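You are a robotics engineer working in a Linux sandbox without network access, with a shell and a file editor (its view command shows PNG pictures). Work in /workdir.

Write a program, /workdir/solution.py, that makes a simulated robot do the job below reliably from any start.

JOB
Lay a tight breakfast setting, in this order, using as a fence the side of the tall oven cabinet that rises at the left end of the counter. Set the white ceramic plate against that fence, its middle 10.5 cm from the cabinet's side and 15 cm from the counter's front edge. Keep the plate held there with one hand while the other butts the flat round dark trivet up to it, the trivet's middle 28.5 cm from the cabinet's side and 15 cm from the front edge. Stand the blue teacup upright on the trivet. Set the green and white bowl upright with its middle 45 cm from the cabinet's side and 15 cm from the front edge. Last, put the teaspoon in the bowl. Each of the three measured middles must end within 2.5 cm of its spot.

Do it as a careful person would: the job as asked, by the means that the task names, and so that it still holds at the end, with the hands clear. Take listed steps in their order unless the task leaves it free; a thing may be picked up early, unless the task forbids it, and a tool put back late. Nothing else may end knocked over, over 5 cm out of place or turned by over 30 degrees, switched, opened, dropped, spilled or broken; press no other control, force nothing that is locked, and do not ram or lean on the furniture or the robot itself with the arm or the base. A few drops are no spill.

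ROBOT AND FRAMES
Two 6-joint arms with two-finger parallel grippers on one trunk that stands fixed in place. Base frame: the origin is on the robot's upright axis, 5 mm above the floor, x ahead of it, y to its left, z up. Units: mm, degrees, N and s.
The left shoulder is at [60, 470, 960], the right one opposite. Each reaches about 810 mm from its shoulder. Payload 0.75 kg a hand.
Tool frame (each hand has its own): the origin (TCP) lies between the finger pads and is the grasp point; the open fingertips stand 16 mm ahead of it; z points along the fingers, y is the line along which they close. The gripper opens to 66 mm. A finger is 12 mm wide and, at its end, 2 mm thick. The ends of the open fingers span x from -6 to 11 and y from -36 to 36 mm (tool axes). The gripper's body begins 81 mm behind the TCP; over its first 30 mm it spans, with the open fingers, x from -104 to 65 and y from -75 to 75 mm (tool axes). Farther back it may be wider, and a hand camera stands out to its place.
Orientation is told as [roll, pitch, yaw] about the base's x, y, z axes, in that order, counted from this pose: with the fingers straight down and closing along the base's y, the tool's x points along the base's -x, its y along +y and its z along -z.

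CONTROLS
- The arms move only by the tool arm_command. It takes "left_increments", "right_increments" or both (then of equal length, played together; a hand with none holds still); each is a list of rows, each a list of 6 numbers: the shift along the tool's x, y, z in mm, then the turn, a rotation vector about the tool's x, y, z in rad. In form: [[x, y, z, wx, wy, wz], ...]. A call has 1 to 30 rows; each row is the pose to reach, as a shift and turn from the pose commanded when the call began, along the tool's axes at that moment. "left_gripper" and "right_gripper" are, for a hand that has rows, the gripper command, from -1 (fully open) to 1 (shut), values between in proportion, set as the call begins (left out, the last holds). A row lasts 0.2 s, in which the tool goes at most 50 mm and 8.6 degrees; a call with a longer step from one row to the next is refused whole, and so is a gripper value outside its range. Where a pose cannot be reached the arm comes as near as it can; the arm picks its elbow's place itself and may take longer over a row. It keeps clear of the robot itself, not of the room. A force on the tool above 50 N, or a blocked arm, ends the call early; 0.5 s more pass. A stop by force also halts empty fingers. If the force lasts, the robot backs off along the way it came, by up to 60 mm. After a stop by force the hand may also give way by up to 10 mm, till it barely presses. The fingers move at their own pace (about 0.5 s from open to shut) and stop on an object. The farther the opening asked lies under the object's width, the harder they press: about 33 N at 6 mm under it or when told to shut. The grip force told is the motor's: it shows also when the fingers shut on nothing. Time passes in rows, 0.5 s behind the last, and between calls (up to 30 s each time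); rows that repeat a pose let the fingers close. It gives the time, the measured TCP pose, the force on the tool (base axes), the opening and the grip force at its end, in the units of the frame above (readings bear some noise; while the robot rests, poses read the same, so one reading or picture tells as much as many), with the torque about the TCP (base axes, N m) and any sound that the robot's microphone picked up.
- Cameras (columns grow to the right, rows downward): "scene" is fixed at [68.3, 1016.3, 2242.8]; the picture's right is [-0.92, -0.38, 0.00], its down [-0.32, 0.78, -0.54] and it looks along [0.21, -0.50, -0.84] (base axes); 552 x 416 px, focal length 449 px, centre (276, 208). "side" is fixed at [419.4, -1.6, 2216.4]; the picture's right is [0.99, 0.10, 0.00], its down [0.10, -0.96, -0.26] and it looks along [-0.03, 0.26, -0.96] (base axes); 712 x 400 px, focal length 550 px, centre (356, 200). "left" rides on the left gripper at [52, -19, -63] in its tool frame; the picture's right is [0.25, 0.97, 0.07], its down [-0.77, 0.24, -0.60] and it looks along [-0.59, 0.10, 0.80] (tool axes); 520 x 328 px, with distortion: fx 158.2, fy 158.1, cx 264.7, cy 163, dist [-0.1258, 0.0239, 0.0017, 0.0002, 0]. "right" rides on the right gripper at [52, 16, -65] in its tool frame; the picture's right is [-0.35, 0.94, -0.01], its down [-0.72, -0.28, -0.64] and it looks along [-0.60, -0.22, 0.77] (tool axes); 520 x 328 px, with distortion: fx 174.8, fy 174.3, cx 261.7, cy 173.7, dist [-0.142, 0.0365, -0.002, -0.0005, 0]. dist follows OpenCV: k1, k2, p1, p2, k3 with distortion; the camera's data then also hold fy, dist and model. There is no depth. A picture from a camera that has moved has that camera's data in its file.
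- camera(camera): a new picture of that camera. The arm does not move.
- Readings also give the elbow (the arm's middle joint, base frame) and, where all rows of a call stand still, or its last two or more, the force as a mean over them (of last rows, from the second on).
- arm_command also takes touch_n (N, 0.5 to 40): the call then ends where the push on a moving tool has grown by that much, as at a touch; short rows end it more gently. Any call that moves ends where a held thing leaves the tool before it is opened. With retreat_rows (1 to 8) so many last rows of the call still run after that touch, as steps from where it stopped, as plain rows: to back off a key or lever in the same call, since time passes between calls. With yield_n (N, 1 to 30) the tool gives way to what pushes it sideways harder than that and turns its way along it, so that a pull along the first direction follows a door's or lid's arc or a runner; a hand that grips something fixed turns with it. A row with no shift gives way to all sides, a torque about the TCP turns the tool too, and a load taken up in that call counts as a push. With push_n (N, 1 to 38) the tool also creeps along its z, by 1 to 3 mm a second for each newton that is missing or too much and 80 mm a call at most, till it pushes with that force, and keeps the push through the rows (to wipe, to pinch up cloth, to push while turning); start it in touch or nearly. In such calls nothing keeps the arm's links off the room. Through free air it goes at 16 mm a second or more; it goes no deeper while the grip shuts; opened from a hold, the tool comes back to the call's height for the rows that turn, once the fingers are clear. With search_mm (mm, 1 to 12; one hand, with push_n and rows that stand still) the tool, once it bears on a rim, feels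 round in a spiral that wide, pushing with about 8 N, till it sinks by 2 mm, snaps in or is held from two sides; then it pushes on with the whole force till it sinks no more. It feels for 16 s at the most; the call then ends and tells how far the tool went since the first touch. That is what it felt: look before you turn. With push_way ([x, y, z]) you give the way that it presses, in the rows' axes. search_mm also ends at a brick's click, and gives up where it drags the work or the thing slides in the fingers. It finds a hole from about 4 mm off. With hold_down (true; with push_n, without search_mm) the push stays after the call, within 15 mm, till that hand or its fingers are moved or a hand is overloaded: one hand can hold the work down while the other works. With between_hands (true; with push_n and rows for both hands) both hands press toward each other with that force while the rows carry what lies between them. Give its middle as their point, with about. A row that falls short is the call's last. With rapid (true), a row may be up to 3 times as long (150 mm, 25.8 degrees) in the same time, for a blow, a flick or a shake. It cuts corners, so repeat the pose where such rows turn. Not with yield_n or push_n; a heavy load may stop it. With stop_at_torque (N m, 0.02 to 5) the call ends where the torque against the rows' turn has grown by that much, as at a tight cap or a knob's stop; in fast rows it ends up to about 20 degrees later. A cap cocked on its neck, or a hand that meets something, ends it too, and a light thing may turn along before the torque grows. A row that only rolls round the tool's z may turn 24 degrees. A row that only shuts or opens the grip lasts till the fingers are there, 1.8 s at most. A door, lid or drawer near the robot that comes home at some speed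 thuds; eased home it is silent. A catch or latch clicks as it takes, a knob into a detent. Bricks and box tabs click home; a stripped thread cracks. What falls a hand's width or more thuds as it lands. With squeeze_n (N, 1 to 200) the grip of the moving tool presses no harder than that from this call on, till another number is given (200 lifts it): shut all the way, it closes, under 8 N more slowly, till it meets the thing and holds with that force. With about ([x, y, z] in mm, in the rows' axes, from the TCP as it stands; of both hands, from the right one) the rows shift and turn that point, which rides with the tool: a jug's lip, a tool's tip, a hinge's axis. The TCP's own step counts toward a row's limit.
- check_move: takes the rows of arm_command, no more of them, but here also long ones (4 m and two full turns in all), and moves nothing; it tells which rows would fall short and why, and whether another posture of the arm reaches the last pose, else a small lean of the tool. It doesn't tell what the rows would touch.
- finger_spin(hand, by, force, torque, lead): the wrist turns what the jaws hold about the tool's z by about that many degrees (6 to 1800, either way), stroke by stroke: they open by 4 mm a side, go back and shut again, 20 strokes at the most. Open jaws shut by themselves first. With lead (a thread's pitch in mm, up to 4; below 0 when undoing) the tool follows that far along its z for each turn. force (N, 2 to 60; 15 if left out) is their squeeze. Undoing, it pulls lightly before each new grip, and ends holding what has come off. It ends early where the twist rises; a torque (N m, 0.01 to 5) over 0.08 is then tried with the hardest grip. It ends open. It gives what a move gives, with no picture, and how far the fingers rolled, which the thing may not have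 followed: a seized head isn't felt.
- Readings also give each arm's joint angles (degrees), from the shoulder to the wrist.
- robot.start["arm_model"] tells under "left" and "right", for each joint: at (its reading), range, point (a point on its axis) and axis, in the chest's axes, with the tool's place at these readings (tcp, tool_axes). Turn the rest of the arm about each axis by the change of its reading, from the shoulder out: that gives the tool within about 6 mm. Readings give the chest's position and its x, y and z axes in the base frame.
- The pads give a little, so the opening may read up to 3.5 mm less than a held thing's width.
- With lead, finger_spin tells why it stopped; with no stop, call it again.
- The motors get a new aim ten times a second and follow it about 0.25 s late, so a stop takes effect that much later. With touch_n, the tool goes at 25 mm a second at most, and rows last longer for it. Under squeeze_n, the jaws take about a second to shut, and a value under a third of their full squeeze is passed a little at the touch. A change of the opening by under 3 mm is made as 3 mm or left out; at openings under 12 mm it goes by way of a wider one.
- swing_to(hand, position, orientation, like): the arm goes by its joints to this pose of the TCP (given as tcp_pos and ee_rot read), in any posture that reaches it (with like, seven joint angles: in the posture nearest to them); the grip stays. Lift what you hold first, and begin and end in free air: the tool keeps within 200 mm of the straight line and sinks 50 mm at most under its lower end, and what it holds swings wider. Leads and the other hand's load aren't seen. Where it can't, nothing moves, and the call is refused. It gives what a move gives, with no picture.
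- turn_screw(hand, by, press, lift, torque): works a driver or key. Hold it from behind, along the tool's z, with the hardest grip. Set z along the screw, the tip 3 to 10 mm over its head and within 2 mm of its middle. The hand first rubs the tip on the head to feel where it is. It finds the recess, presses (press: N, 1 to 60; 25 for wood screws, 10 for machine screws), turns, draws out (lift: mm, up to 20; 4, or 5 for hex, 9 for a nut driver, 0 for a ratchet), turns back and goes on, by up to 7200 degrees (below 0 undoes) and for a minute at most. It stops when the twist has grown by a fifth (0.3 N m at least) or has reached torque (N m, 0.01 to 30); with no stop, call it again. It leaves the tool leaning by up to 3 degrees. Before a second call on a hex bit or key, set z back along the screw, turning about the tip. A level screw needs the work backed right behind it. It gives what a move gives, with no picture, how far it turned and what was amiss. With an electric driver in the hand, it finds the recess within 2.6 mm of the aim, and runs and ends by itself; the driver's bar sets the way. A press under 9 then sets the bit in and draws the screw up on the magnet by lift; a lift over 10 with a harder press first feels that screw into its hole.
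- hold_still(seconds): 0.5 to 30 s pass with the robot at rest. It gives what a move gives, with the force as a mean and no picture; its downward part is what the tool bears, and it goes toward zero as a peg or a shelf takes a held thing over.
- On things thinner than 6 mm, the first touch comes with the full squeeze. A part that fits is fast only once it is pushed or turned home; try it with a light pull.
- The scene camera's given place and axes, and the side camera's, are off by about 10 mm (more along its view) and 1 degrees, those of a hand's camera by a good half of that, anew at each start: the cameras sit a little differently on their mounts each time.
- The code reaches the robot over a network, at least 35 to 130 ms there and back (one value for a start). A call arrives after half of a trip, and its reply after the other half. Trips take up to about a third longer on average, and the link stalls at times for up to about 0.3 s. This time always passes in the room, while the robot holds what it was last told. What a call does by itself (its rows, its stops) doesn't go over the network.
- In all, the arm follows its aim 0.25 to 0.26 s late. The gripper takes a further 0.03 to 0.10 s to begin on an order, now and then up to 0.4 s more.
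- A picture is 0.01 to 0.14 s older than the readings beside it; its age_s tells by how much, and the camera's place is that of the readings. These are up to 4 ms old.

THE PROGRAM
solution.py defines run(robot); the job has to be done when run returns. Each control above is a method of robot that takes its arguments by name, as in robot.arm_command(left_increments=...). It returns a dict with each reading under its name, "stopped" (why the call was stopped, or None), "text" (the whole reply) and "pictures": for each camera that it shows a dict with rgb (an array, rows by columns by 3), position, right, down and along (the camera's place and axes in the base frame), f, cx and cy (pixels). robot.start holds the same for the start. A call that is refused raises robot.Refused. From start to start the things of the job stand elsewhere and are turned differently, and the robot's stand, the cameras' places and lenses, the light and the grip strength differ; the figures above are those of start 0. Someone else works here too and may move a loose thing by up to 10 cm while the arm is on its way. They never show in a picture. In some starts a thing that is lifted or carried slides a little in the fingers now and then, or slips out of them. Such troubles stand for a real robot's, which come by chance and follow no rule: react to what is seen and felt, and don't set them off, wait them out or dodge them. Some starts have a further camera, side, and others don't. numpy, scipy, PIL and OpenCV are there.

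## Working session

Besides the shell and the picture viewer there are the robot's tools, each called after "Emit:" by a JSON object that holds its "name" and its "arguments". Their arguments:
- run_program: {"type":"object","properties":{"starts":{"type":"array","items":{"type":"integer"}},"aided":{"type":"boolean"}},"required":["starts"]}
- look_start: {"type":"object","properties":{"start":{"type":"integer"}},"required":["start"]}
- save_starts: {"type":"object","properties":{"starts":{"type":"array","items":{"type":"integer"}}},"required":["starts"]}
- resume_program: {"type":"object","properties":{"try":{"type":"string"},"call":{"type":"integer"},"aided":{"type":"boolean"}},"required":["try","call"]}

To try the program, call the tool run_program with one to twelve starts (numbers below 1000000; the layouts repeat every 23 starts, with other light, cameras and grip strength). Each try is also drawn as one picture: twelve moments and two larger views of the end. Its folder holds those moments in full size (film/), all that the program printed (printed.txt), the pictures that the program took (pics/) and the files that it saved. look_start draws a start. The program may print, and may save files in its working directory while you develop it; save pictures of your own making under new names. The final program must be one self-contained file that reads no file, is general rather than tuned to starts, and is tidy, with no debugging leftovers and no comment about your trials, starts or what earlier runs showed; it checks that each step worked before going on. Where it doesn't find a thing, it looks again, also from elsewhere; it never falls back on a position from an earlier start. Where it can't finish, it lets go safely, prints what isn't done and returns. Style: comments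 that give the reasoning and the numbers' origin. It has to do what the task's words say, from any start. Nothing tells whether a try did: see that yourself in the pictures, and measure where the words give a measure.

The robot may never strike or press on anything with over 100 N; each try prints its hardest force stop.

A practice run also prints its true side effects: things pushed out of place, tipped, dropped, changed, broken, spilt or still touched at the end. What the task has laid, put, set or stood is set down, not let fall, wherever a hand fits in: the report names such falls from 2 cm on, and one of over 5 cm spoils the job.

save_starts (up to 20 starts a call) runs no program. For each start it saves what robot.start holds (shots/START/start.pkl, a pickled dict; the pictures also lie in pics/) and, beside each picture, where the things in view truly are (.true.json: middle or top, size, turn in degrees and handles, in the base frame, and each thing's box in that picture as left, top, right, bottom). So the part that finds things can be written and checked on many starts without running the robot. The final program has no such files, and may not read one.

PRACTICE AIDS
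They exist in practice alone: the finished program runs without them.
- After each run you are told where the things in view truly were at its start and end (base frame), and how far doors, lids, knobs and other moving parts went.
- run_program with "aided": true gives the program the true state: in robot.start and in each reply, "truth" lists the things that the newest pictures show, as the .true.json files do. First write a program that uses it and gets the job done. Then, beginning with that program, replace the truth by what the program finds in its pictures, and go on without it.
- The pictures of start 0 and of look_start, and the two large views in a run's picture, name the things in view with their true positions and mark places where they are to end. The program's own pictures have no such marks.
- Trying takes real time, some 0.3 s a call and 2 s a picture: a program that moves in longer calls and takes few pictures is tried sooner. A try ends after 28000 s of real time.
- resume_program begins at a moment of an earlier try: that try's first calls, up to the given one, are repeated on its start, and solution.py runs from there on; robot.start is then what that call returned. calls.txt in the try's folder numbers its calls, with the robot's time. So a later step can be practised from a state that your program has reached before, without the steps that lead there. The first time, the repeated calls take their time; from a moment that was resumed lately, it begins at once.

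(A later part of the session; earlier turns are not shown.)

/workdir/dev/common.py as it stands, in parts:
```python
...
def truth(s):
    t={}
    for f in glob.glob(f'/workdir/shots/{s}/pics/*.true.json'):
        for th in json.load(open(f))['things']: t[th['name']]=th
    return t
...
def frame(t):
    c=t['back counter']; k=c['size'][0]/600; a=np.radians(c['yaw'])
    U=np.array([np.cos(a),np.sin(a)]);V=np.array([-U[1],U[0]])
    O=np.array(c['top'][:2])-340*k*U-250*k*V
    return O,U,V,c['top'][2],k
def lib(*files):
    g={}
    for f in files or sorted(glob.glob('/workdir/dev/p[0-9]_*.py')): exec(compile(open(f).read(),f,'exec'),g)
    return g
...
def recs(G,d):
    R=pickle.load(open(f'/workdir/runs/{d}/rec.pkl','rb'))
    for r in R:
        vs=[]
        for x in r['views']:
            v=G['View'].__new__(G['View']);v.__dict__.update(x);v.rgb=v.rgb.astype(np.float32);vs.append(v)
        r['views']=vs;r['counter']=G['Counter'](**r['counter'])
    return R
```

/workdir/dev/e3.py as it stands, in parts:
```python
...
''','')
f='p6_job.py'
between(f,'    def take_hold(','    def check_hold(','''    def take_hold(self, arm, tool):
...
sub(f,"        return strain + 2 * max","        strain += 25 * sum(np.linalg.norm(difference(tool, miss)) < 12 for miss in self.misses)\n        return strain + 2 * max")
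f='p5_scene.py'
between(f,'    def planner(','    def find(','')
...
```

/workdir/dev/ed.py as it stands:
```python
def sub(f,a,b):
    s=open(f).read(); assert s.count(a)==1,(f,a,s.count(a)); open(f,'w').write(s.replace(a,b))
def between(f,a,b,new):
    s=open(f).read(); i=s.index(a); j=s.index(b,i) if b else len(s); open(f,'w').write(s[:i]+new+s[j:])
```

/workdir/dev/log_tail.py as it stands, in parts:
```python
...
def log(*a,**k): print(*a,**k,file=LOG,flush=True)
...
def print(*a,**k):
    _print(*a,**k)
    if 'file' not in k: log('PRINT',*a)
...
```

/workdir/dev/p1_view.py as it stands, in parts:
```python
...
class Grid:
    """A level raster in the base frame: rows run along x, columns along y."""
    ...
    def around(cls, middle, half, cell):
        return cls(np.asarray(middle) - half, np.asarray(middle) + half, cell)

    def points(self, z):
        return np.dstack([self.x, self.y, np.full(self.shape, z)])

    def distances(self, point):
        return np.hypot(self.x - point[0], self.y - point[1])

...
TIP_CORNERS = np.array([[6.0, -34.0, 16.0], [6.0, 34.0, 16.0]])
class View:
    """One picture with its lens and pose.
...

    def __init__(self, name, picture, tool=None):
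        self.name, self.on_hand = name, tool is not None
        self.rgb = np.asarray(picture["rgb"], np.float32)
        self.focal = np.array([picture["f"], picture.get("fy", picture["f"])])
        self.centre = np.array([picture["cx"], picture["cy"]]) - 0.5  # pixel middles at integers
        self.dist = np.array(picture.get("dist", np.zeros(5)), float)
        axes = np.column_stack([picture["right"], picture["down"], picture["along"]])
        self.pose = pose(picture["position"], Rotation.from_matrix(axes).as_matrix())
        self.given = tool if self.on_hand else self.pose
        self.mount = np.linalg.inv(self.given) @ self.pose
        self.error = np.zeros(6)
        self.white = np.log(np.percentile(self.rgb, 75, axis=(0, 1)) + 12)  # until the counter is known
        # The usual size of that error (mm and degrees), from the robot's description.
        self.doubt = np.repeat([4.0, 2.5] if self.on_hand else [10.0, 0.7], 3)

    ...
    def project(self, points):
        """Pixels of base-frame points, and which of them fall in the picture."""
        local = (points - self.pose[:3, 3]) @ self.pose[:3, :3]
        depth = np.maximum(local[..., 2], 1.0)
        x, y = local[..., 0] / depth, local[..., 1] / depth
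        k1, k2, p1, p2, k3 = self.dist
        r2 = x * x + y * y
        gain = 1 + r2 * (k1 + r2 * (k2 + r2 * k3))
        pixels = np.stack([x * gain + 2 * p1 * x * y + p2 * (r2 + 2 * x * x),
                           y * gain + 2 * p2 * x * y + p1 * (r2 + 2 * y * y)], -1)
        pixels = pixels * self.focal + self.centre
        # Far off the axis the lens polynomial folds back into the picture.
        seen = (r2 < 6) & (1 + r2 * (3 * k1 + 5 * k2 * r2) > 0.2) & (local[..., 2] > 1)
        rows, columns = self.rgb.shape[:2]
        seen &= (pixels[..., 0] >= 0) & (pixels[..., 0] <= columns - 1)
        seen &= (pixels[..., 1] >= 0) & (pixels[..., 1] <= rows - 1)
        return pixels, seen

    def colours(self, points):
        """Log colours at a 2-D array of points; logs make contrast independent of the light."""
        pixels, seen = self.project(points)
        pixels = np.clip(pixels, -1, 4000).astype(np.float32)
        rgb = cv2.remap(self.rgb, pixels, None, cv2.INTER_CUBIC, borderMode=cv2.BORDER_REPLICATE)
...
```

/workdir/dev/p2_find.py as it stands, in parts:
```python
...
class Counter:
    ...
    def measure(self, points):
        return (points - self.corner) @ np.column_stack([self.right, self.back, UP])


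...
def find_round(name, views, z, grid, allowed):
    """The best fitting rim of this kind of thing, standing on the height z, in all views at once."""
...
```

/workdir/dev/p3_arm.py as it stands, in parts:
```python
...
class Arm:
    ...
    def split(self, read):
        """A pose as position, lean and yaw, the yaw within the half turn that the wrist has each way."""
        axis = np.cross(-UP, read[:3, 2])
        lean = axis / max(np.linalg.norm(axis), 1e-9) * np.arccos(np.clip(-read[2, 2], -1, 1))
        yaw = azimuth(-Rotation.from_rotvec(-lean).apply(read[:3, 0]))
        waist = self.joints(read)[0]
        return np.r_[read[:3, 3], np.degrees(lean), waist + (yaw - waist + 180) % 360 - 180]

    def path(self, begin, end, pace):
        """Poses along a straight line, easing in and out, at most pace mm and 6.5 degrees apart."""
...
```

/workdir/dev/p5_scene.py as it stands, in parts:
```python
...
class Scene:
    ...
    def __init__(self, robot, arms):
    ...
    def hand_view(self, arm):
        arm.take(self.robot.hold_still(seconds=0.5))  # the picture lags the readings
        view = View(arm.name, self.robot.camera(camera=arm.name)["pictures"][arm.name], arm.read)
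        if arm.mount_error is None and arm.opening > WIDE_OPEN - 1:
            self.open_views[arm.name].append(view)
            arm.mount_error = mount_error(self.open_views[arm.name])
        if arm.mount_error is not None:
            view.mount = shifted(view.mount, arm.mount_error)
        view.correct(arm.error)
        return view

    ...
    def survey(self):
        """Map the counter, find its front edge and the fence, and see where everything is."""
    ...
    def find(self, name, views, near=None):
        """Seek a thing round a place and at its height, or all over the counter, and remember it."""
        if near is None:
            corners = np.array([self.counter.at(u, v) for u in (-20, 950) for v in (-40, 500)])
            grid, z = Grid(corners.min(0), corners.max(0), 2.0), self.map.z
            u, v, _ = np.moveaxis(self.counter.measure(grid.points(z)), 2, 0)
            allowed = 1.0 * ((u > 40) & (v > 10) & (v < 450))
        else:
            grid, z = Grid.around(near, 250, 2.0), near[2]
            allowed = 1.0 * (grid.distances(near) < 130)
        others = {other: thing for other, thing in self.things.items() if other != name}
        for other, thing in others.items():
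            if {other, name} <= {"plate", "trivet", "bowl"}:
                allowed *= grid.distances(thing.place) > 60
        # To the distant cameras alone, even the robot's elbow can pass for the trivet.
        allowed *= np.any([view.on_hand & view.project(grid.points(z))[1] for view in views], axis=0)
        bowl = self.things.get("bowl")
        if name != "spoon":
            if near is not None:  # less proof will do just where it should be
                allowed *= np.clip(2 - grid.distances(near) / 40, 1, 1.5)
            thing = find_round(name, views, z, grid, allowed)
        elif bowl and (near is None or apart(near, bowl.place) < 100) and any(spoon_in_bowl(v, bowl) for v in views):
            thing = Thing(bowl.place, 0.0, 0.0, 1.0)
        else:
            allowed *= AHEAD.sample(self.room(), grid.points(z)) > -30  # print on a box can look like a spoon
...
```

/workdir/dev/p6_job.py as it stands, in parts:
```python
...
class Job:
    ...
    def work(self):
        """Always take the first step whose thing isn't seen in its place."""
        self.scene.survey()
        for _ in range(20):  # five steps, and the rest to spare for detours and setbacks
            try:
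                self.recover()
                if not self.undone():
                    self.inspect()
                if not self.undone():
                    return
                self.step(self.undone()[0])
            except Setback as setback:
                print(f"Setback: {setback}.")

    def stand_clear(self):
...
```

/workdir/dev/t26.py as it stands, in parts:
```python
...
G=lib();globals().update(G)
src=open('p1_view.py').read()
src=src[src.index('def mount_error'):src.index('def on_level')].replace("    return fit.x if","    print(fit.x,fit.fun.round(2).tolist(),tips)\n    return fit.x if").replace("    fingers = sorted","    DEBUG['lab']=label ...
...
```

View /tmp/a.png

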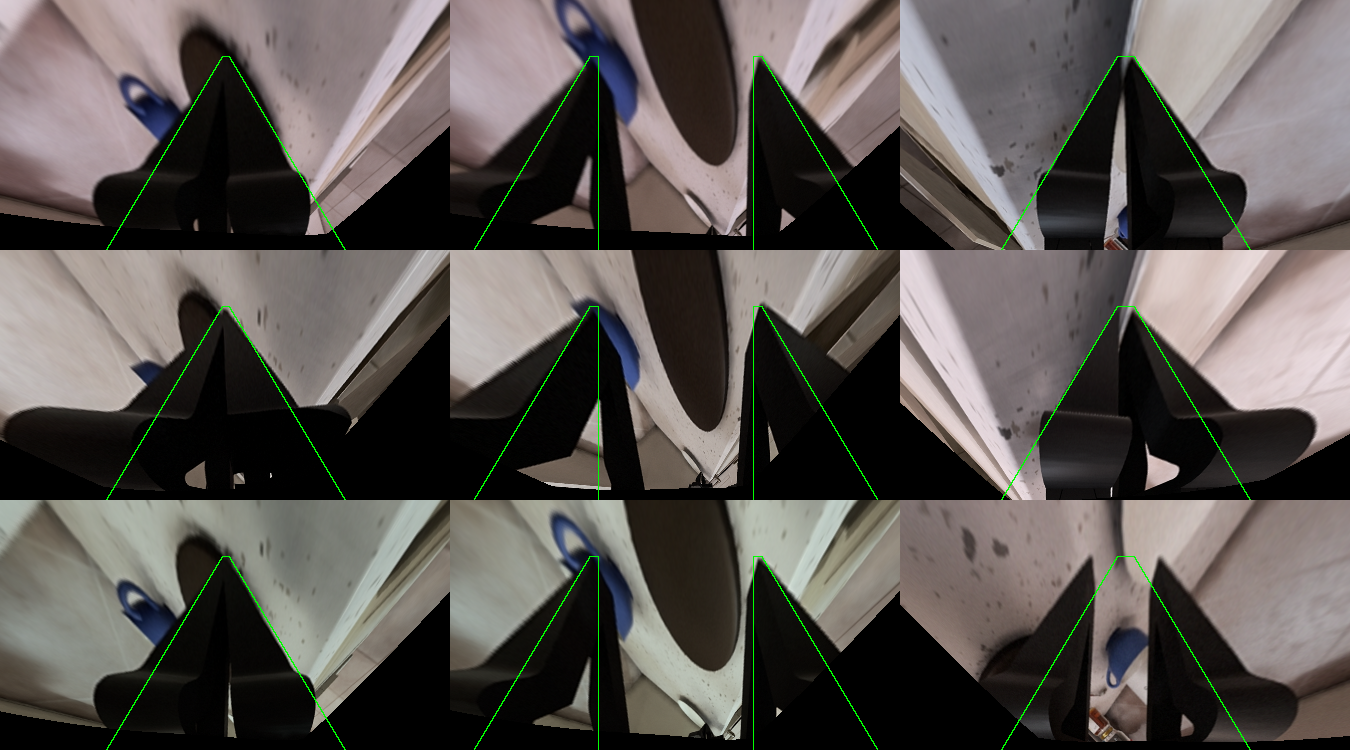

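```bash
cd /workdir/dev; python3 - <<'E'
from ed import *
sub('p1_view.py','''    def __init__(self, name, picture, tool=None):
        self.name, self.on_hand = name, tool is not None''','''    def __init__(self, name, picture, tool=None, shut=False):
        self.name, self.on_hand, self.shut = name, tool is not None, shut''')
sub('p1_view.py','''        seen &= (pixels[..., 1] >= 0) & (pixels[..., 1] <= rows - 1)
        return pixels, seen
''','''        seen &= (pixels[..., 1] >= 0) & (pixels[..., 1] <= rows - 1)
        if self.shut:  # the fingers form a wedge, whose dark outline could pass for the trivet's
            eye, ways = self.mount[:3, 3], local @ self.mount[:3, :3].T
            beside = eye + ways * (TIP_CORNERS[0, 0] - eye[0]) / np.minimum(ways[..., :1], -1e-3)
            seen &= np.abs(beside[..., 1]) > TIP_CORNERS[0, 2] + 2 - beside[..., 2]
        return pixels, seen
''')
sub('p5_scene.py','''        view = View(arm.name, self.robot.camera(camera=arm.name)["pictures"][arm.name], arm.read)
''','''        picture = self.robot.camera(camera=arm.name)["pictures"][arm.name]
        view = View(arm.name, picture, arm.read, shut=arm.opening < 1)
''')
E
cat > t65.py <<'E'
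from common import *
G=lib();globals().update(G)
for d in ('028_start9','028_start21','028_start32','027_start13','027_start21'):
    R=recs(G,d);print(d)
    L=[l for l in open(f'/workdir/runs/{d}/log.txt') if ' grip ' in l or l.startswith('  find')]
    op={'l':66,'r':66};O=[]
    for l in L:
        if ' grip ' in l: op[l.split()[2]]=float(l.split('}')[1].split()[0])
        else: O.append(dict(op))
    for r,o in zip(R,O):
        if r['name']=='trivet' and r['near'] is not None and o[r['views'][0].name[0]]<1:
            s=''
            for shut in (0,1):
                for v in r['views']: v.shut=shut and v.on_hand
                near=r['near'];grid=Grid.around(near,250,2.);al=(grid.distances(near)<130)*np.clip(2-grid.distances(near)/40,1,1.5)
                t=find_round('trivet',[v for v in r['views'] if v.name!='side'],near[2],grid,al)
                O_,U,V,_,_=frame(r['truth']);c=np.array(r['truth']['round trivet']['centre'][:2])-O_
                s+=f"  {t.score:.2f} r{t.radius} {(r['counter'].measure(t.place)[:2]-[c@U,c@V]).round()}"
            print(s)
E
python3 t65.py
```

```text
028_start9
  0.61 r75.0 [ 0. -3.]  0.88 r75.0 [ 0. -1.]
  0.51 r75.0 [-1. -4.]  0.69 r72.0 [-2.  2.]
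  0.53 r72.0 [ 0. -1.]  0.73 r72.0 [-1. -0.]
  0.44 r72.0 [-2. -0.]  0.71 r72.0 [-3. -0.]
  0.45 r78.0 [  4. -11.]  0.61 r72.0 [-2.  2.]
  0.53 r75.0 [ 2. -5.]  0.83 r72.0 [ 0. -0.]
  0.63 r72.0 [-1.  1.]  0.97 r72.0 [-1. -0.]
  0.47 r72.0 [-0.  2.]  0.65 r72.0 [2. 3.]
  0.41 r78.0 [12. -7.]  0.61 r72.0 [-2.  1.]
028_start21
  0.62 r75.0 [ 0. -1.]  1.01 r75.0 [-5. -3.]
  0.57 r75.0 [-1. -0.]  0.92 r75.0 [-4. -2.]
  0.52 r75.0 [-2. -2.]  0.85 r75.0 [-4. -3.]
  0.55 r75.0 [-2.  1.]  0.86 r75.0 [-3. -1.]
  0.43 r75.0 [-0. -2.]  0.65 r75.0 [-1. -3.]
  0.46 r75.0 [-1. -0.]  0.69 r75.0 [-4. -1.]
  0.42 r72.0 [1. 0.]  0.57 r75.0 [-7. -2.]
  0.50 r75.0 [-1. -3.]  0.79 r75.0 [-4. -3.]
  0.44 r75.0 [-0. -2.]  0.66 r72.0 [-2. -6.]
028_start32
  0.51 r75.0 [ 6. -1.]  0.74 r75.0 [6. 1.]
  0.50 r75.0 [ 6. -3.]  0.68 r72.0 [0. 3.]
  0.49 r78.0 [ 6. -4.]  0.66 r75.0 [5. 1.]
  0.45 r75.0 [ 6. -1.]  0.66 r72.0 [1. 3.]
  0.42 r78.0 [ 8. -8.]  0.60 r78.0 [ 6. -3.]
  0.65 r72.0 [2. 3.]  0.87 r75.0 [ 5. -0.]
  0.50 r78.0 [ 9. -3.]  0.80 r75.0 [5. 0.]
  0.65 r75.0 [6. 0.]  0.85 r75.0 [ 6. -0.]
027_start13
027_start21
```

```bash
cd /workdir/dev; python3 - <<'E'
from ed import *
sub('p5_scene.py','''        # To the distant cameras alone, even the robot's elbow can pass for the trivet.
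        allowed *= np.any([view.on_hand & view.project(grid.points(z))[1] for view in views], axis=0)
''','')
sub('p5_scene.py','''            allowed = 1.0 * ((u > 40) & (v > 10) & (v < 450))
''','''            allowed = 1.0 * ((u > 40) & (v > 10) & (v < 450))
            # To the distant cameras alone, even the robot's elbow can pass for the trivet.
            allowed *= np.any([view.on_hand & view.project(grid.points(z))[1] for view in views], axis=0)
''')
sub('p6_job.py','''        self.scene.survey()
        for _ in range(20):''','''        self.scene.survey()
        setbacks = []
        for _ in range(20):''')
sub('p6_job.py','''                print(f"Setback: {setback}.")
''','''                setbacks.append(str(setback))
                if setbacks.count(str(setback)) > 4:  # that is no longer chance
                    raise
                print(f"Setback: {setback}.")
''')
sub('common.py',"v.__dict__.update(x);v.rgb","v.shut=False;v.__dict__.update(x);v.rgb")
E
sh mk.sh 1; python3 - <<'E'
import sys;sys.path.insert(0,'/workdir/dev')
from common import *
for s in range(23):
    t=truth(s);O,U,V,z,k=frame(t);S=np.array([60,-470.])
    d=lambda p:round(float(np.linalg.norm(np.array(p[:2])-S)))
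    print(s,'shoulder uv',round((S-O)@U),round((S-O)@V),'z',round(z),'goal',d(O+285*U+150*V),'edge',d(O+360*U+150*V),{n:d(t[n]['centre']) for n in('round trivet','teaspoon','cereal bowl') if n in t})
E
```

```text
0 shoulder uv 1265 -304 z 925 goal 1080 edge 1012 {'round trivet': 869, 'teaspoon': 914, 'cereal bowl': 684}
1 shoulder uv 876 -314 z 921 goal 752 edge 694 {'round trivet': 568, 'teaspoon': 600, 'cereal bowl': 425}
2 shoulder uv 834 -270 z 912 goal 691 edge 633 {'round trivet': 507, 'teaspoon': 591, 'cereal bowl': 362}
3 shoulder uv 839 -207 z 907 goal 659 edge 597 {'round trivet': 466, 'teaspoon': 601, 'cereal bowl': 298}
4 shoulder uv 785 -334 z 908 goal 696 edge 644 {'round trivet': 526, 'teaspoon': 634, 'cereal bowl': 440}
5 shoulder uv 1299 -294 z 924 goal 1106 edge 1038 {'round trivet': 890, 'teaspoon': 884, 'cereal bowl': 684}
6 shoulder uv 993 -175 z 913 goal 779 edge 712 {'round trivet': 575, 'teaspoon': 597, 'cereal bowl': 369}
7 shoulder uv 950 -277 z 920 goal 790 edge 728 {'round trivet': 586, 'teaspoon': 661, 'cereal bowl': 438}
8 shoulder uv 922 -267 z 922 goal 762 edge 700 {'round trivet': 569, 'teaspoon': 627, 'cereal bowl': 435}
9 shoulder uv 835 -348 z 916 goal 742 edge 688 {'round trivet': 567, 'teaspoon': 672, 'cereal bowl': 461}
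10 shoulder uv 789 -277 z 893 goal 660 edge 605 {'round trivet': 486, 'teaspoon': 590, 'cereal bowl': 385}
11 shoulder uv 887 -272 z 912 goal 735 edge 675 {'round trivet': 545, 'teaspoon': 627, 'cereal bowl': 455}
12 shoulder uv 759 -209 z 920 goal 595 edge 537 {'round trivet': 380, 'teaspoon': 552, 'cereal bowl': 303}
13 shoulder uv 830 -356 z 917 goal 744 edge 691 {'round trivet': 569, 'teaspoon': 606, 'cereal bowl': 451}
14 shoulder uv 1175 -274 z 901 goal 986 edge 919 {'round trivet': 789, 'teaspoon': 816, 'cereal bowl': 639}
15 shoulder uv 775 -312 z 905 goal 673 edge 621 {'round trivet': 503, 'teaspoon': 677, 'cereal bowl': 400}
16 shoulder uv 1177 -239 z 929 goal 973 edge 905 {'round trivet': 761, 'teaspoon': 778, 'cereal bowl': 583}
17 shoulder uv 1243 -316 z 917 goal 1065 edge 998 {'round trivet': 863, 'teaspoon': 877, 'cereal bowl': 703}
18 shoulder uv 890 -264 z 908 goal 733 edge 673 {'round trivet': 543, 'teaspoon': 604, 'cereal bowl': 385}
19 shoulder uv 856 -262 z 924 goal 704 edge 645 {'round trivet': 491, 'teaspoon': 613, 'cereal bowl': 381}
20 shoulder uv 897 -261 z 910 goal 737 edge 676 {'round trivet': 546, 'teaspoon': 604, 'cereal bowl': 355}
21 shoulder uv 868 -279 z 918 goal 724 edge 665 {'round trivet': 537, 'teaspoon': 571, 'cereal bowl': 376}
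22 shoulder uv 828 -262 z 898 goal 682 edge 623 {'round trivet': 500, 'teaspoon': 634, 'cereal bowl': 367}
```

Emit:
{"name": "run_program", "arguments": {"starts": [1,2,6,7,8,9,12,13], "aided": true}}

```text
start 1: the program ran to its end; ended at 388 s after 264 calls; force stops 0; side effects: none; picture: runs/029_start1/film.png
truly, at the start (base frame, mm): side plate middle [514.0, 114.0, 931.0], turned -89.0 degrees; back counter top [615.0, 76.0, 921.0], turned -89.0 degrees; round trivet middle [468.0, -75.0, 925.0], turned -89.0 degrees; teacup middle [688.0, -75.0, 952.0], turned 98.0 degrees; cereal bowl middle [461.0, -330.0, 952.0], turned 94.0 degrees; teaspoon middle [609.0, -229.0, 927.0], turned 83.0 degrees; microwave stop button middle [362.0, 629.0, 1247.0], slid to -0.0 (shut 0.0, open 2.0); microwave start button middle [363.0, 569.0, 1247.0], slid to -0.0 (shut 0.0, open 2.0); microwave timer dial middle [354.0, 599.0, 1322.0], turned to 0.0 degrees (shut 0.0, open 300.0); oven temperature dial middle [349.0, 536.0, 949.0], turned to 0.0 degrees (shut 0.0, open 280.0); microwave door middle [371.0, 896.0, 1314.0], turned to 0.0 degrees (shut 0.0, open 95.0)
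truly, at the end (base frame, mm): side plate middle [516.0, 319.0, 931.0], turned -91.0 degrees; back counter top [615.0, 76.0, 921.0], turned -89.0 degrees; round trivet middle [514.0, 137.0, 925.0], turned -96.0 degrees; teacup middle [503.0, 154.0, 962.0], turned 111.0 degrees; cereal bowl middle [516.0, -28.0, 952.0], turned 100.0 degrees; teaspoon middle [533.0, -45.0, 964.0], turned 130.0 degrees; microwave start button middle [363.0, 569.0, 1247.0], slid to -0.0 (shut 0.0, open 2.0); oven temperature dial middle [349.0, 536.0, 949.0], turned to 0.0 degrees (shut 0.0, open 280.0); microwave timer dial middle [354.0, 599.0, 1322.0], turned to 0.0 degrees (shut 0.0, open 300.0); microwave stop button middle [362.0, 629.0, 1247.0], slid to -0.0 (shut 0.0, open 2.0)
truly, parts that move: microwave stop button slides from 0 (shut) to 2 (open) mm: -0 at the start, -0 to -0 on the way, -0 at the end; microwave start button slides from 0 (shut) to 2 (open) mm: -0 at the start, -0 to -0 on the way, -0 at the end; microwave timer dial turns from 0 (shut) to 300 (open) degrees: 0 at the start, 0 to 0 on the way, 0 at the end; oven temperature dial turns from 0 (shut) to 280 (open) degrees: 0 at the start, 0 to 0 on the way, 0 at the end; microwave door turns from 0 (shut) to 95 (open) degrees: 0 at the start, 0 to 0 on the way, 0 at the end; second back drawer slides from 0 (shut) to 380 (open) mm: 62.9 at the start, 62.9 to 62.9 on the way, 62.9 at the end; first back drawer slides from 0 (shut) to 380 (open) mm: 26.8 at the start, 26.8 to 26.8 on the way, 26.8 at the end
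The setting is laid.

start 2: the program ran to its end; ended at 443 s after 288 calls; force stops 1, the hardest at 50 N; side effects: none; picture: runs/029_start2/film.png
truly, at the start (base frame, mm): side plate middle [471.0, 71.0, 922.0], turned -89.0 degrees; back counter top [571.0, 33.0, 912.0], turned -89.0 degrees; round trivet middle [424.0, -117.0, 916.0], turned -89.0 degrees; teacup middle [630.0, -139.0, 943.0], turned -28.0 degrees; cereal bowl middle [399.0, -344.0, 945.0], turned -104.0 degrees; teaspoon middle [611.0, -256.0, 919.0], turned 171.0 degrees; microwave stop button middle [319.0, 587.0, 1238.0], slid to -0.0 (shut 0.0, open 2.0); oven temperature dial middle [306.0, 493.0, 940.0], turned to 0.0 degrees (shut 0.0, open 280.0); microwave door middle [329.0, 854.0, 1305.0], turned to 0.0 degrees (shut 0.0, open 95.0); tissue box middle [498.0, -523.0, 972.0], turned -55.0 degrees
truly, at the end (base frame, mm): side plate middle [471.0, 273.0, 922.0], turned -94.0 degrees; back counter top [571.0, 33.0, 912.0], turned -89.0 degrees; round trivet middle [471.0, 100.0, 916.0], turned -92.0 degrees; teacup middle [487.0, 84.0, 953.0], turned -28.0 degrees; cereal bowl middle [479.0, -81.0, 945.0], turned -102.0 degrees; teaspoon middle [502.0, -93.0, 957.0], turned 156.0 degrees; oven temperature dial middle [306.0, 493.0, 940.0], turned to 0.0 degrees (shut 0.0, open 280.0)
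truly, parts that move: microwave stop button slides from 0 (shut) to 2 (open) mm: -0 at the start, -0 to -0 on the way, -0 at the end; oven temperature dial turns from 0 (shut) to 280 (open) degrees: 0 at the start, 0 to 0 on the way, 0 at the end; microwave door turns from 0 (shut) to 95 (open) degrees: 0 at the start, 0 to 0 on the way, 0 at the end; second back drawer slides from 0 (shut) to 380 (open) mm: 0 at the start, 0 to 0 on the way, 0 at the end; first back drawer slides from 0 (shut) to 380 (open) mm: 0 at the start, 0 to 0 on the way, 0 at the end; microwave timer dial turns from 0 (shut) to 300 (open) degrees: 0 at the start, 0 to 0 on the way, 0 at the end
Setback: the trivet has not come along with the fingers.
Setback: the left arm was stopped in row 5 (left hand): the force on the tool passed its limit at 50 N (the readings are from after the stop) (hand on the other arm).
The setting is laid.

start 6: the program ran to its end; ended at 406 s after 258 calls; force stops 0; side effects: none; picture: runs/029_start6/film.png
truly, at the start (base frame, mm): side plate middle [456.0, 185.0, 922.0], turned -96.0 degrees; back counter top [551.0, 135.0, 913.0], turned -96.0 degrees; round trivet middle [386.0, 4.0, 917.0], turned -96.0 degrees; teacup middle [601.0, -29.0, 943.0], turned 16.0 degrees; cereal bowl middle [331.0, -219.0, 945.0], turned -116.0 degrees; teaspoon middle [541.0, -116.0, 919.0], turned 152.0 degrees; lid middle [584.0, -270.0, 1030.0], turned -105.0 degrees; tissue box middle [339.0, -426.0, 993.0], turned -93.0 degrees; honey jar middle [584.0, -270.0, 973.0], turned -105.0 degrees
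truly, at the end (base frame, mm): side plate middle [478.0, 388.0, 922.0], turned -95.0 degrees; back counter top [551.0, 135.0, 913.0], turned -96.0 degrees; round trivet middle [462.0, 215.0, 917.0], turned -101.0 degrees; teacup middle [469.0, 211.0, 954.0], turned 29.0 degrees; cereal bowl middle [444.0, 38.0, 945.0], turned -96.0 degrees; teaspoon middle [481.0, 40.0, 960.0], turned -177.0 degrees; tissue box middle [339.0, -426.0, 993.0], turned -93.0 degrees; lid middle [584.0, -270.0, 1030.0], turned -105.0 degrees
truly, parts that move: second back drawer slides from 0 (shut) to 380 (open) mm: 0 at the start, 0 to 0 on the way, 0 at the end; first back drawer slides from 0 (shut) to 380 (open) mm: 0 at the start, 0 to 0 on the way, 0 at the end; oven temperature dial turns from 0 (shut) to 280 (open) degrees: 0 at the start, 0 to 0 on the way, 0 at the end
The setting is laid.

start 7: the program ran to its end; ended at 506 s after 375 calls; force stops 0; side effects: none; picture: runs/029_start7/film.png
truly, at the start (base frame, mm): side plate middle [487.0, 180.0, 929.0], turned -90.0 degrees; back counter top [587.0, 140.0, 920.0], turned -90.0 degrees; round trivet middle [450.0, -32.0, 924.0], turned 90.0 degrees; teacup middle [657.0, 112.0, 950.0], turned -113.0 degrees; cereal bowl middle [460.0, -291.0, 954.0], turned -16.0 degrees; teaspoon middle [647.0, -167.0, 927.0], turned -150.0 degrees; tissue box middle [514.0, -450.0, 978.0], turned -81.0 degrees; lid middle [667.0, -260.0, 1047.0], turned -73.0 degrees
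truly, at the end (base frame, mm): side plate middle [486.0, 375.0, 929.0], turned -93.0 degrees; back counter top [587.0, 140.0, 920.0], turned -90.0 degrees; round trivet middle [488.0, 198.0, 924.0], turned 96.0 degrees; teacup middle [484.0, 176.0, 961.0], turned -100.0 degrees; cereal bowl middle [489.0, 28.0, 954.0], turned 13.0 degrees; teaspoon middle [480.0, 55.0, 967.0], turned -61.0 degrees; tissue box middle [514.0, -450.0, 978.0], turned -81.0 degrees; oven temperature dial middle [329.0, 605.0, 947.0], turned to 0.0 degrees (shut 0.0, open 280.0)
truly, parts that move: oven temperature dial turns from 0 (shut) to 280 (open) degrees: 0 at the start, 0 to 0 on the way, 0 at the end; second back drawer slides from 0 (shut) to 380 (open) mm: 0 at the start, 0 to 0 on the way, 0 at the end; first back drawer slides from 0 (shut) to 380 (open) mm: 30.2 at the start, 30.2 to 30.2 on the way, 30.2 at the end; microwave timer dial turns from 0 (shut) to 300 (open) degrees: 0 at the start, 0 to 0 on the way, 0 at the end
Setback: the trivet has not come along with the fingers.
Setback: no hand can get at the trivet.
Not done: holding the plate while the trivet was butted up to it: only the hand that held the plate can reach there.

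start 8: the program ran to its end; ended at 538 s after 392 calls; force stops 0; side effects: none; picture: runs/029_start8/film.png
truly, at the start (base frame, mm): side plate middle [550.0, 97.0, 932.0], turned -97.0 degrees; back counter top [644.0, 45.0, 922.0], turned -97.0 degrees; round trivet middle [477.0, -83.0, 927.0], turned -97.0 degrees; teacup middle [677.0, -129.0, 953.0], turned -154.0 degrees; cereal bowl middle [463.0, -307.0, 957.0], turned -102.0 degrees; teaspoon middle [641.0, -235.0, 929.0], turned -160.0 degrees; oven temperature dial middle [445.0, 538.0, 950.0], turned to 0.0 degrees (shut 0.0, open 280.0); lid middle [691.0, -347.0, 1050.0], turned -88.0 degrees; tissue box middle [489.0, -497.0, 981.0], turned -108.0 degrees
truly, at the end (base frame, mm): side plate middle [576.0, 300.0, 932.0], turned -98.0 degrees; back counter top [644.0, 45.0, 922.0], turned -97.0 degrees; round trivet middle [561.0, 123.0, 927.0], turned -92.0 degrees; teacup middle [551.0, 108.0, 963.0], turned -148.0 degrees; cereal bowl middle [529.0, -59.0, 957.0], turned -88.0 degrees; teaspoon middle [549.0, -41.0, 970.0], turned -137.0 degrees; oven temperature dial middle [445.0, 538.0, 950.0], turned to 0.0 degrees (shut 0.0, open 280.0)
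truly, parts that move: oven temperature dial turns from 0 (shut) to 280 (open) degrees: 0 at the start, 0 to 0 on the way, 0 at the end; second back drawer slides from 0 (shut) to 380 (open) mm: 0 at the start, 0 to 0 on the way, 0 at the end; first back drawer slides from 0 (shut) to 380 (open) mm: 0 at the start, 0 to 0 on the way, 0 at the end; microwave timer dial turns from 0 (shut) to 300 (open) degrees: 0 at the start, 0 to 0 on the way, 0 at the end
Setback: the plate is no longer seen where it was.
Setback: the trivet has not come along with the fingers.
The setting is laid.

start 9: the program ran to its end; ended at 1048 s after 587 calls; force stops 0; side effects: teaspoon was dropped, not set down; teaspoon was let fall 6 cm into its place; picture: runs/029_start9/film.png
truly, at the start (base frame, mm): side plate middle [499.0, 114.0, 926.0], turned -84.0 degrees; back counter top [603.0, 85.0, 916.0], turned -84.0 degrees; round trivet middle [469.0, -78.0, 920.0], turned -84.0 degrees; teacup middle [631.0, -36.0, 947.0], turned -97.0 degrees; cereal bowl middle [485.0, -291.0, 951.0], turned 24.0 degrees; teaspoon middle [658.0, -164.0, 923.0], turned -14.0 degrees; oven temperature dial middle [296.0, 520.0, 944.0], turned to 0.0 degrees (shut 0.0, open 280.0); microwave door middle [287.0, 881.0, 1309.0], turned to 0.0 degrees (shut 0.0, open 95.0)
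truly, at the end (base frame, mm): side plate middle [481.0, 318.0, 926.0], turned -88.0 degrees; back counter top [603.0, 85.0, 916.0], turned -84.0 degrees; round trivet middle [498.0, 140.0, 920.0], turned -83.0 degrees; teacup middle [516.0, 143.0, 957.0], turned -58.0 degrees; cereal bowl middle [513.0, -35.0, 951.0], turned 28.0 degrees; teaspoon middle [616.0, -116.0, 923.0], turned 123.0 degrees; oven temperature dial middle [296.0, 520.0, 944.0], turned to 0.0 degrees (shut 0.0, open 280.0)
truly, parts that move: oven temperature dial turns from 0 (shut) to 280 (open) degrees: 0 at the start, 0 to 0 on the way, 0 at the end; microwave door turns from 0 (shut) to 95 (open) degrees: 0 at the start, 0 to 0 on the way, 0 at the end; second back drawer slides from 0 (shut) to 380 (open) mm: 0 at the start, 0 to 0 on the way, 0 at the end; first back drawer slides from 0 (shut) to 380 (open) mm: 0 at the start, 0 to 0 on the way, 0 at the end
Setback: the trivet has not come along with the fingers.
Setback: the trivet has not come along with the fingers.
Setback: the trivet has not come along with the fingers.
Setback: the right arm was stopped in row 10 (right hand): the held thing left the tool.
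Setback: the right arm was stopped in row 12 (right hand): the held thing left the tool.
Setback: the spoon is nowhere to be seen.
Setback: the spoon is nowhere to be seen.
Setback: the spoon is nowhere to be seen.
Setback: the spoon is nowhere to be seen.
Giving up: the spoon is nowhere to be seen.
Not done: putting the spoon in its place.

start 12: the program ran to its end; ended at 371 s after 251 calls; force stops 0; side effects: none; picture: runs/029_start12/film.png
truly, at the start (base frame, mm): side plate middle [465.0, -51.0, 930.0], turned -96.0 degrees; back counter top [560.0, -101.0, 920.0], turned -96.0 degrees; round trivet middle [370.0, -250.0, 925.0], turned 82.0 degrees; teacup middle [636.0, -155.0, 951.0], turned 33.0 degrees; cereal bowl middle [363.0, -457.0, 952.0], turned 6.0 degrees; teaspoon middle [590.0, -317.0, 927.0], turned -18.0 degrees; microwave door middle [421.0, 744.0, 1314.0], turned to 0.0 degrees (shut 0.0, open 95.0); oven temperature dial middle [354.0, 389.0, 948.0], turned to 0.0 degrees (shut 0.0, open 280.0); tissue box middle [351.0, -642.0, 996.0], turned -89.0 degrees; lid middle [647.0, -449.0, 1038.0], turned -115.0 degrees; honey jar middle [647.0, -449.0, 981.0], turned -115.0 degrees
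truly, at the end (base frame, mm): side plate middle [488.0, 153.0, 930.0], turned -98.0 degrees; back counter top [560.0, -101.0, 920.0], turned -96.0 degrees; round trivet middle [469.0, -21.0, 925.0], turned 88.0 degrees; teacup middle [485.0, -12.0, 961.0], turned 40.0 degrees; cereal bowl middle [455.0, -205.0, 952.0], turned 6.0 degrees; teaspoon middle [421.0, -194.0, 967.0], turned -16.0 degrees; microwave start button middle [371.0, 420.0, 1246.0], slid to -0.0 (shut 0.0, open 2.0); oven temperature dial middle [354.0, 389.0, 948.0], turned to 0.0 degrees (shut 0.0, open 280.0); microwave stop button middle [378.0, 480.0, 1246.0], slid to -0.0 (shut 0.0, open 2.0)
truly, parts that move: microwave door turns from 0 (shut) to 95 (open) degrees: 0 at the start, 0 to 0 on the way, 0 at the end; oven temperature dial turns from 0 (shut) to 280 (open) degrees: 0 at the start, 0 to 0 on the way, 0 at the end; second back drawer slides from 0 (shut) to 380 (open) mm: 0 at the start, 0 to 0 on the way, 0 at the end; first back drawer slides from 0 (shut) to 380 (open) mm: 0 at the start, 0 to 0 on the way, 0 at the end; microwave timer dial turns from 0 (shut) to 300 (open) degrees: 0 at the start, 0 to 0 on the way, 0 at the end; microwave start button slides from 0 (shut) to 2 (open) mm: -0 at the start, -0 to -0 on the way, -0 at the end; microwave stop button slides from 0 (shut) to 2 (open) mm: -0 at the start, -0 to -0 on the way, -0 at the end
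The setting is laid.

start 13: the program ran to its end; ended at 406 s after 288 calls; force stops 0; side effects: none; picture: runs/029_start13/film.png
truly, at the start (base frame, mm): side plate middle [507.0, 111.0, 927.0], turned -84.0 degrees; back counter top [611.0, 81.0, 917.0], turned -84.0 degrees; round trivet middle [475.0, -80.0, 922.0], turned -84.0 degrees; teacup middle [657.0, -63.0, 948.0], turned 4.0 degrees; cereal bowl middle [467.0, -275.0, 953.0], turned 93.0 degrees; teaspoon middle [597.0, -189.0, 924.0], turned -79.0 degrees; oven temperature dial middle [310.0, 519.0, 945.0], turned to 0.0 degrees (shut 0.0, open 280.0); tissue box middle [579.0, -459.0, 976.0], turned -44.0 degrees
truly, at the end (base frame, mm): side plate middle [488.0, 315.0, 927.0], turned -83.0 degrees; back counter top [611.0, 81.0, 917.0], turned -84.0 degrees; round trivet middle [503.0, 142.0, 922.0], turned -83.0 degrees; teacup middle [515.0, 149.0, 958.0], turned 16.0 degrees; cereal bowl middle [522.0, -41.0, 953.0], turned 94.0 degrees; teaspoon middle [521.0, -14.0, 966.0], turned -95.0 degrees; oven temperature dial middle [310.0, 519.0, 945.0], turned to 0.0 degrees (shut 0.0, open 280.0)
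truly, parts that move: oven temperature dial turns from 0 (shut) to 280 (open) degrees: 0 at the start, 0 to 0 on the way, 0 at the end; second back drawer slides from 0 (shut) to 380 (open) mm: 0 at the start, 0 to 0 on the way, 0 at the end; first back drawer slides from 0 (shut) to 380 (open) mm: 0 at the start, 0 to 0 on the way, 0 at the end; microwave timer dial turns from 0 (shut) to 300 (open) degrees: 0 at the start, 0 to 0 on the way, 0 at the end
The setting is laid.
```

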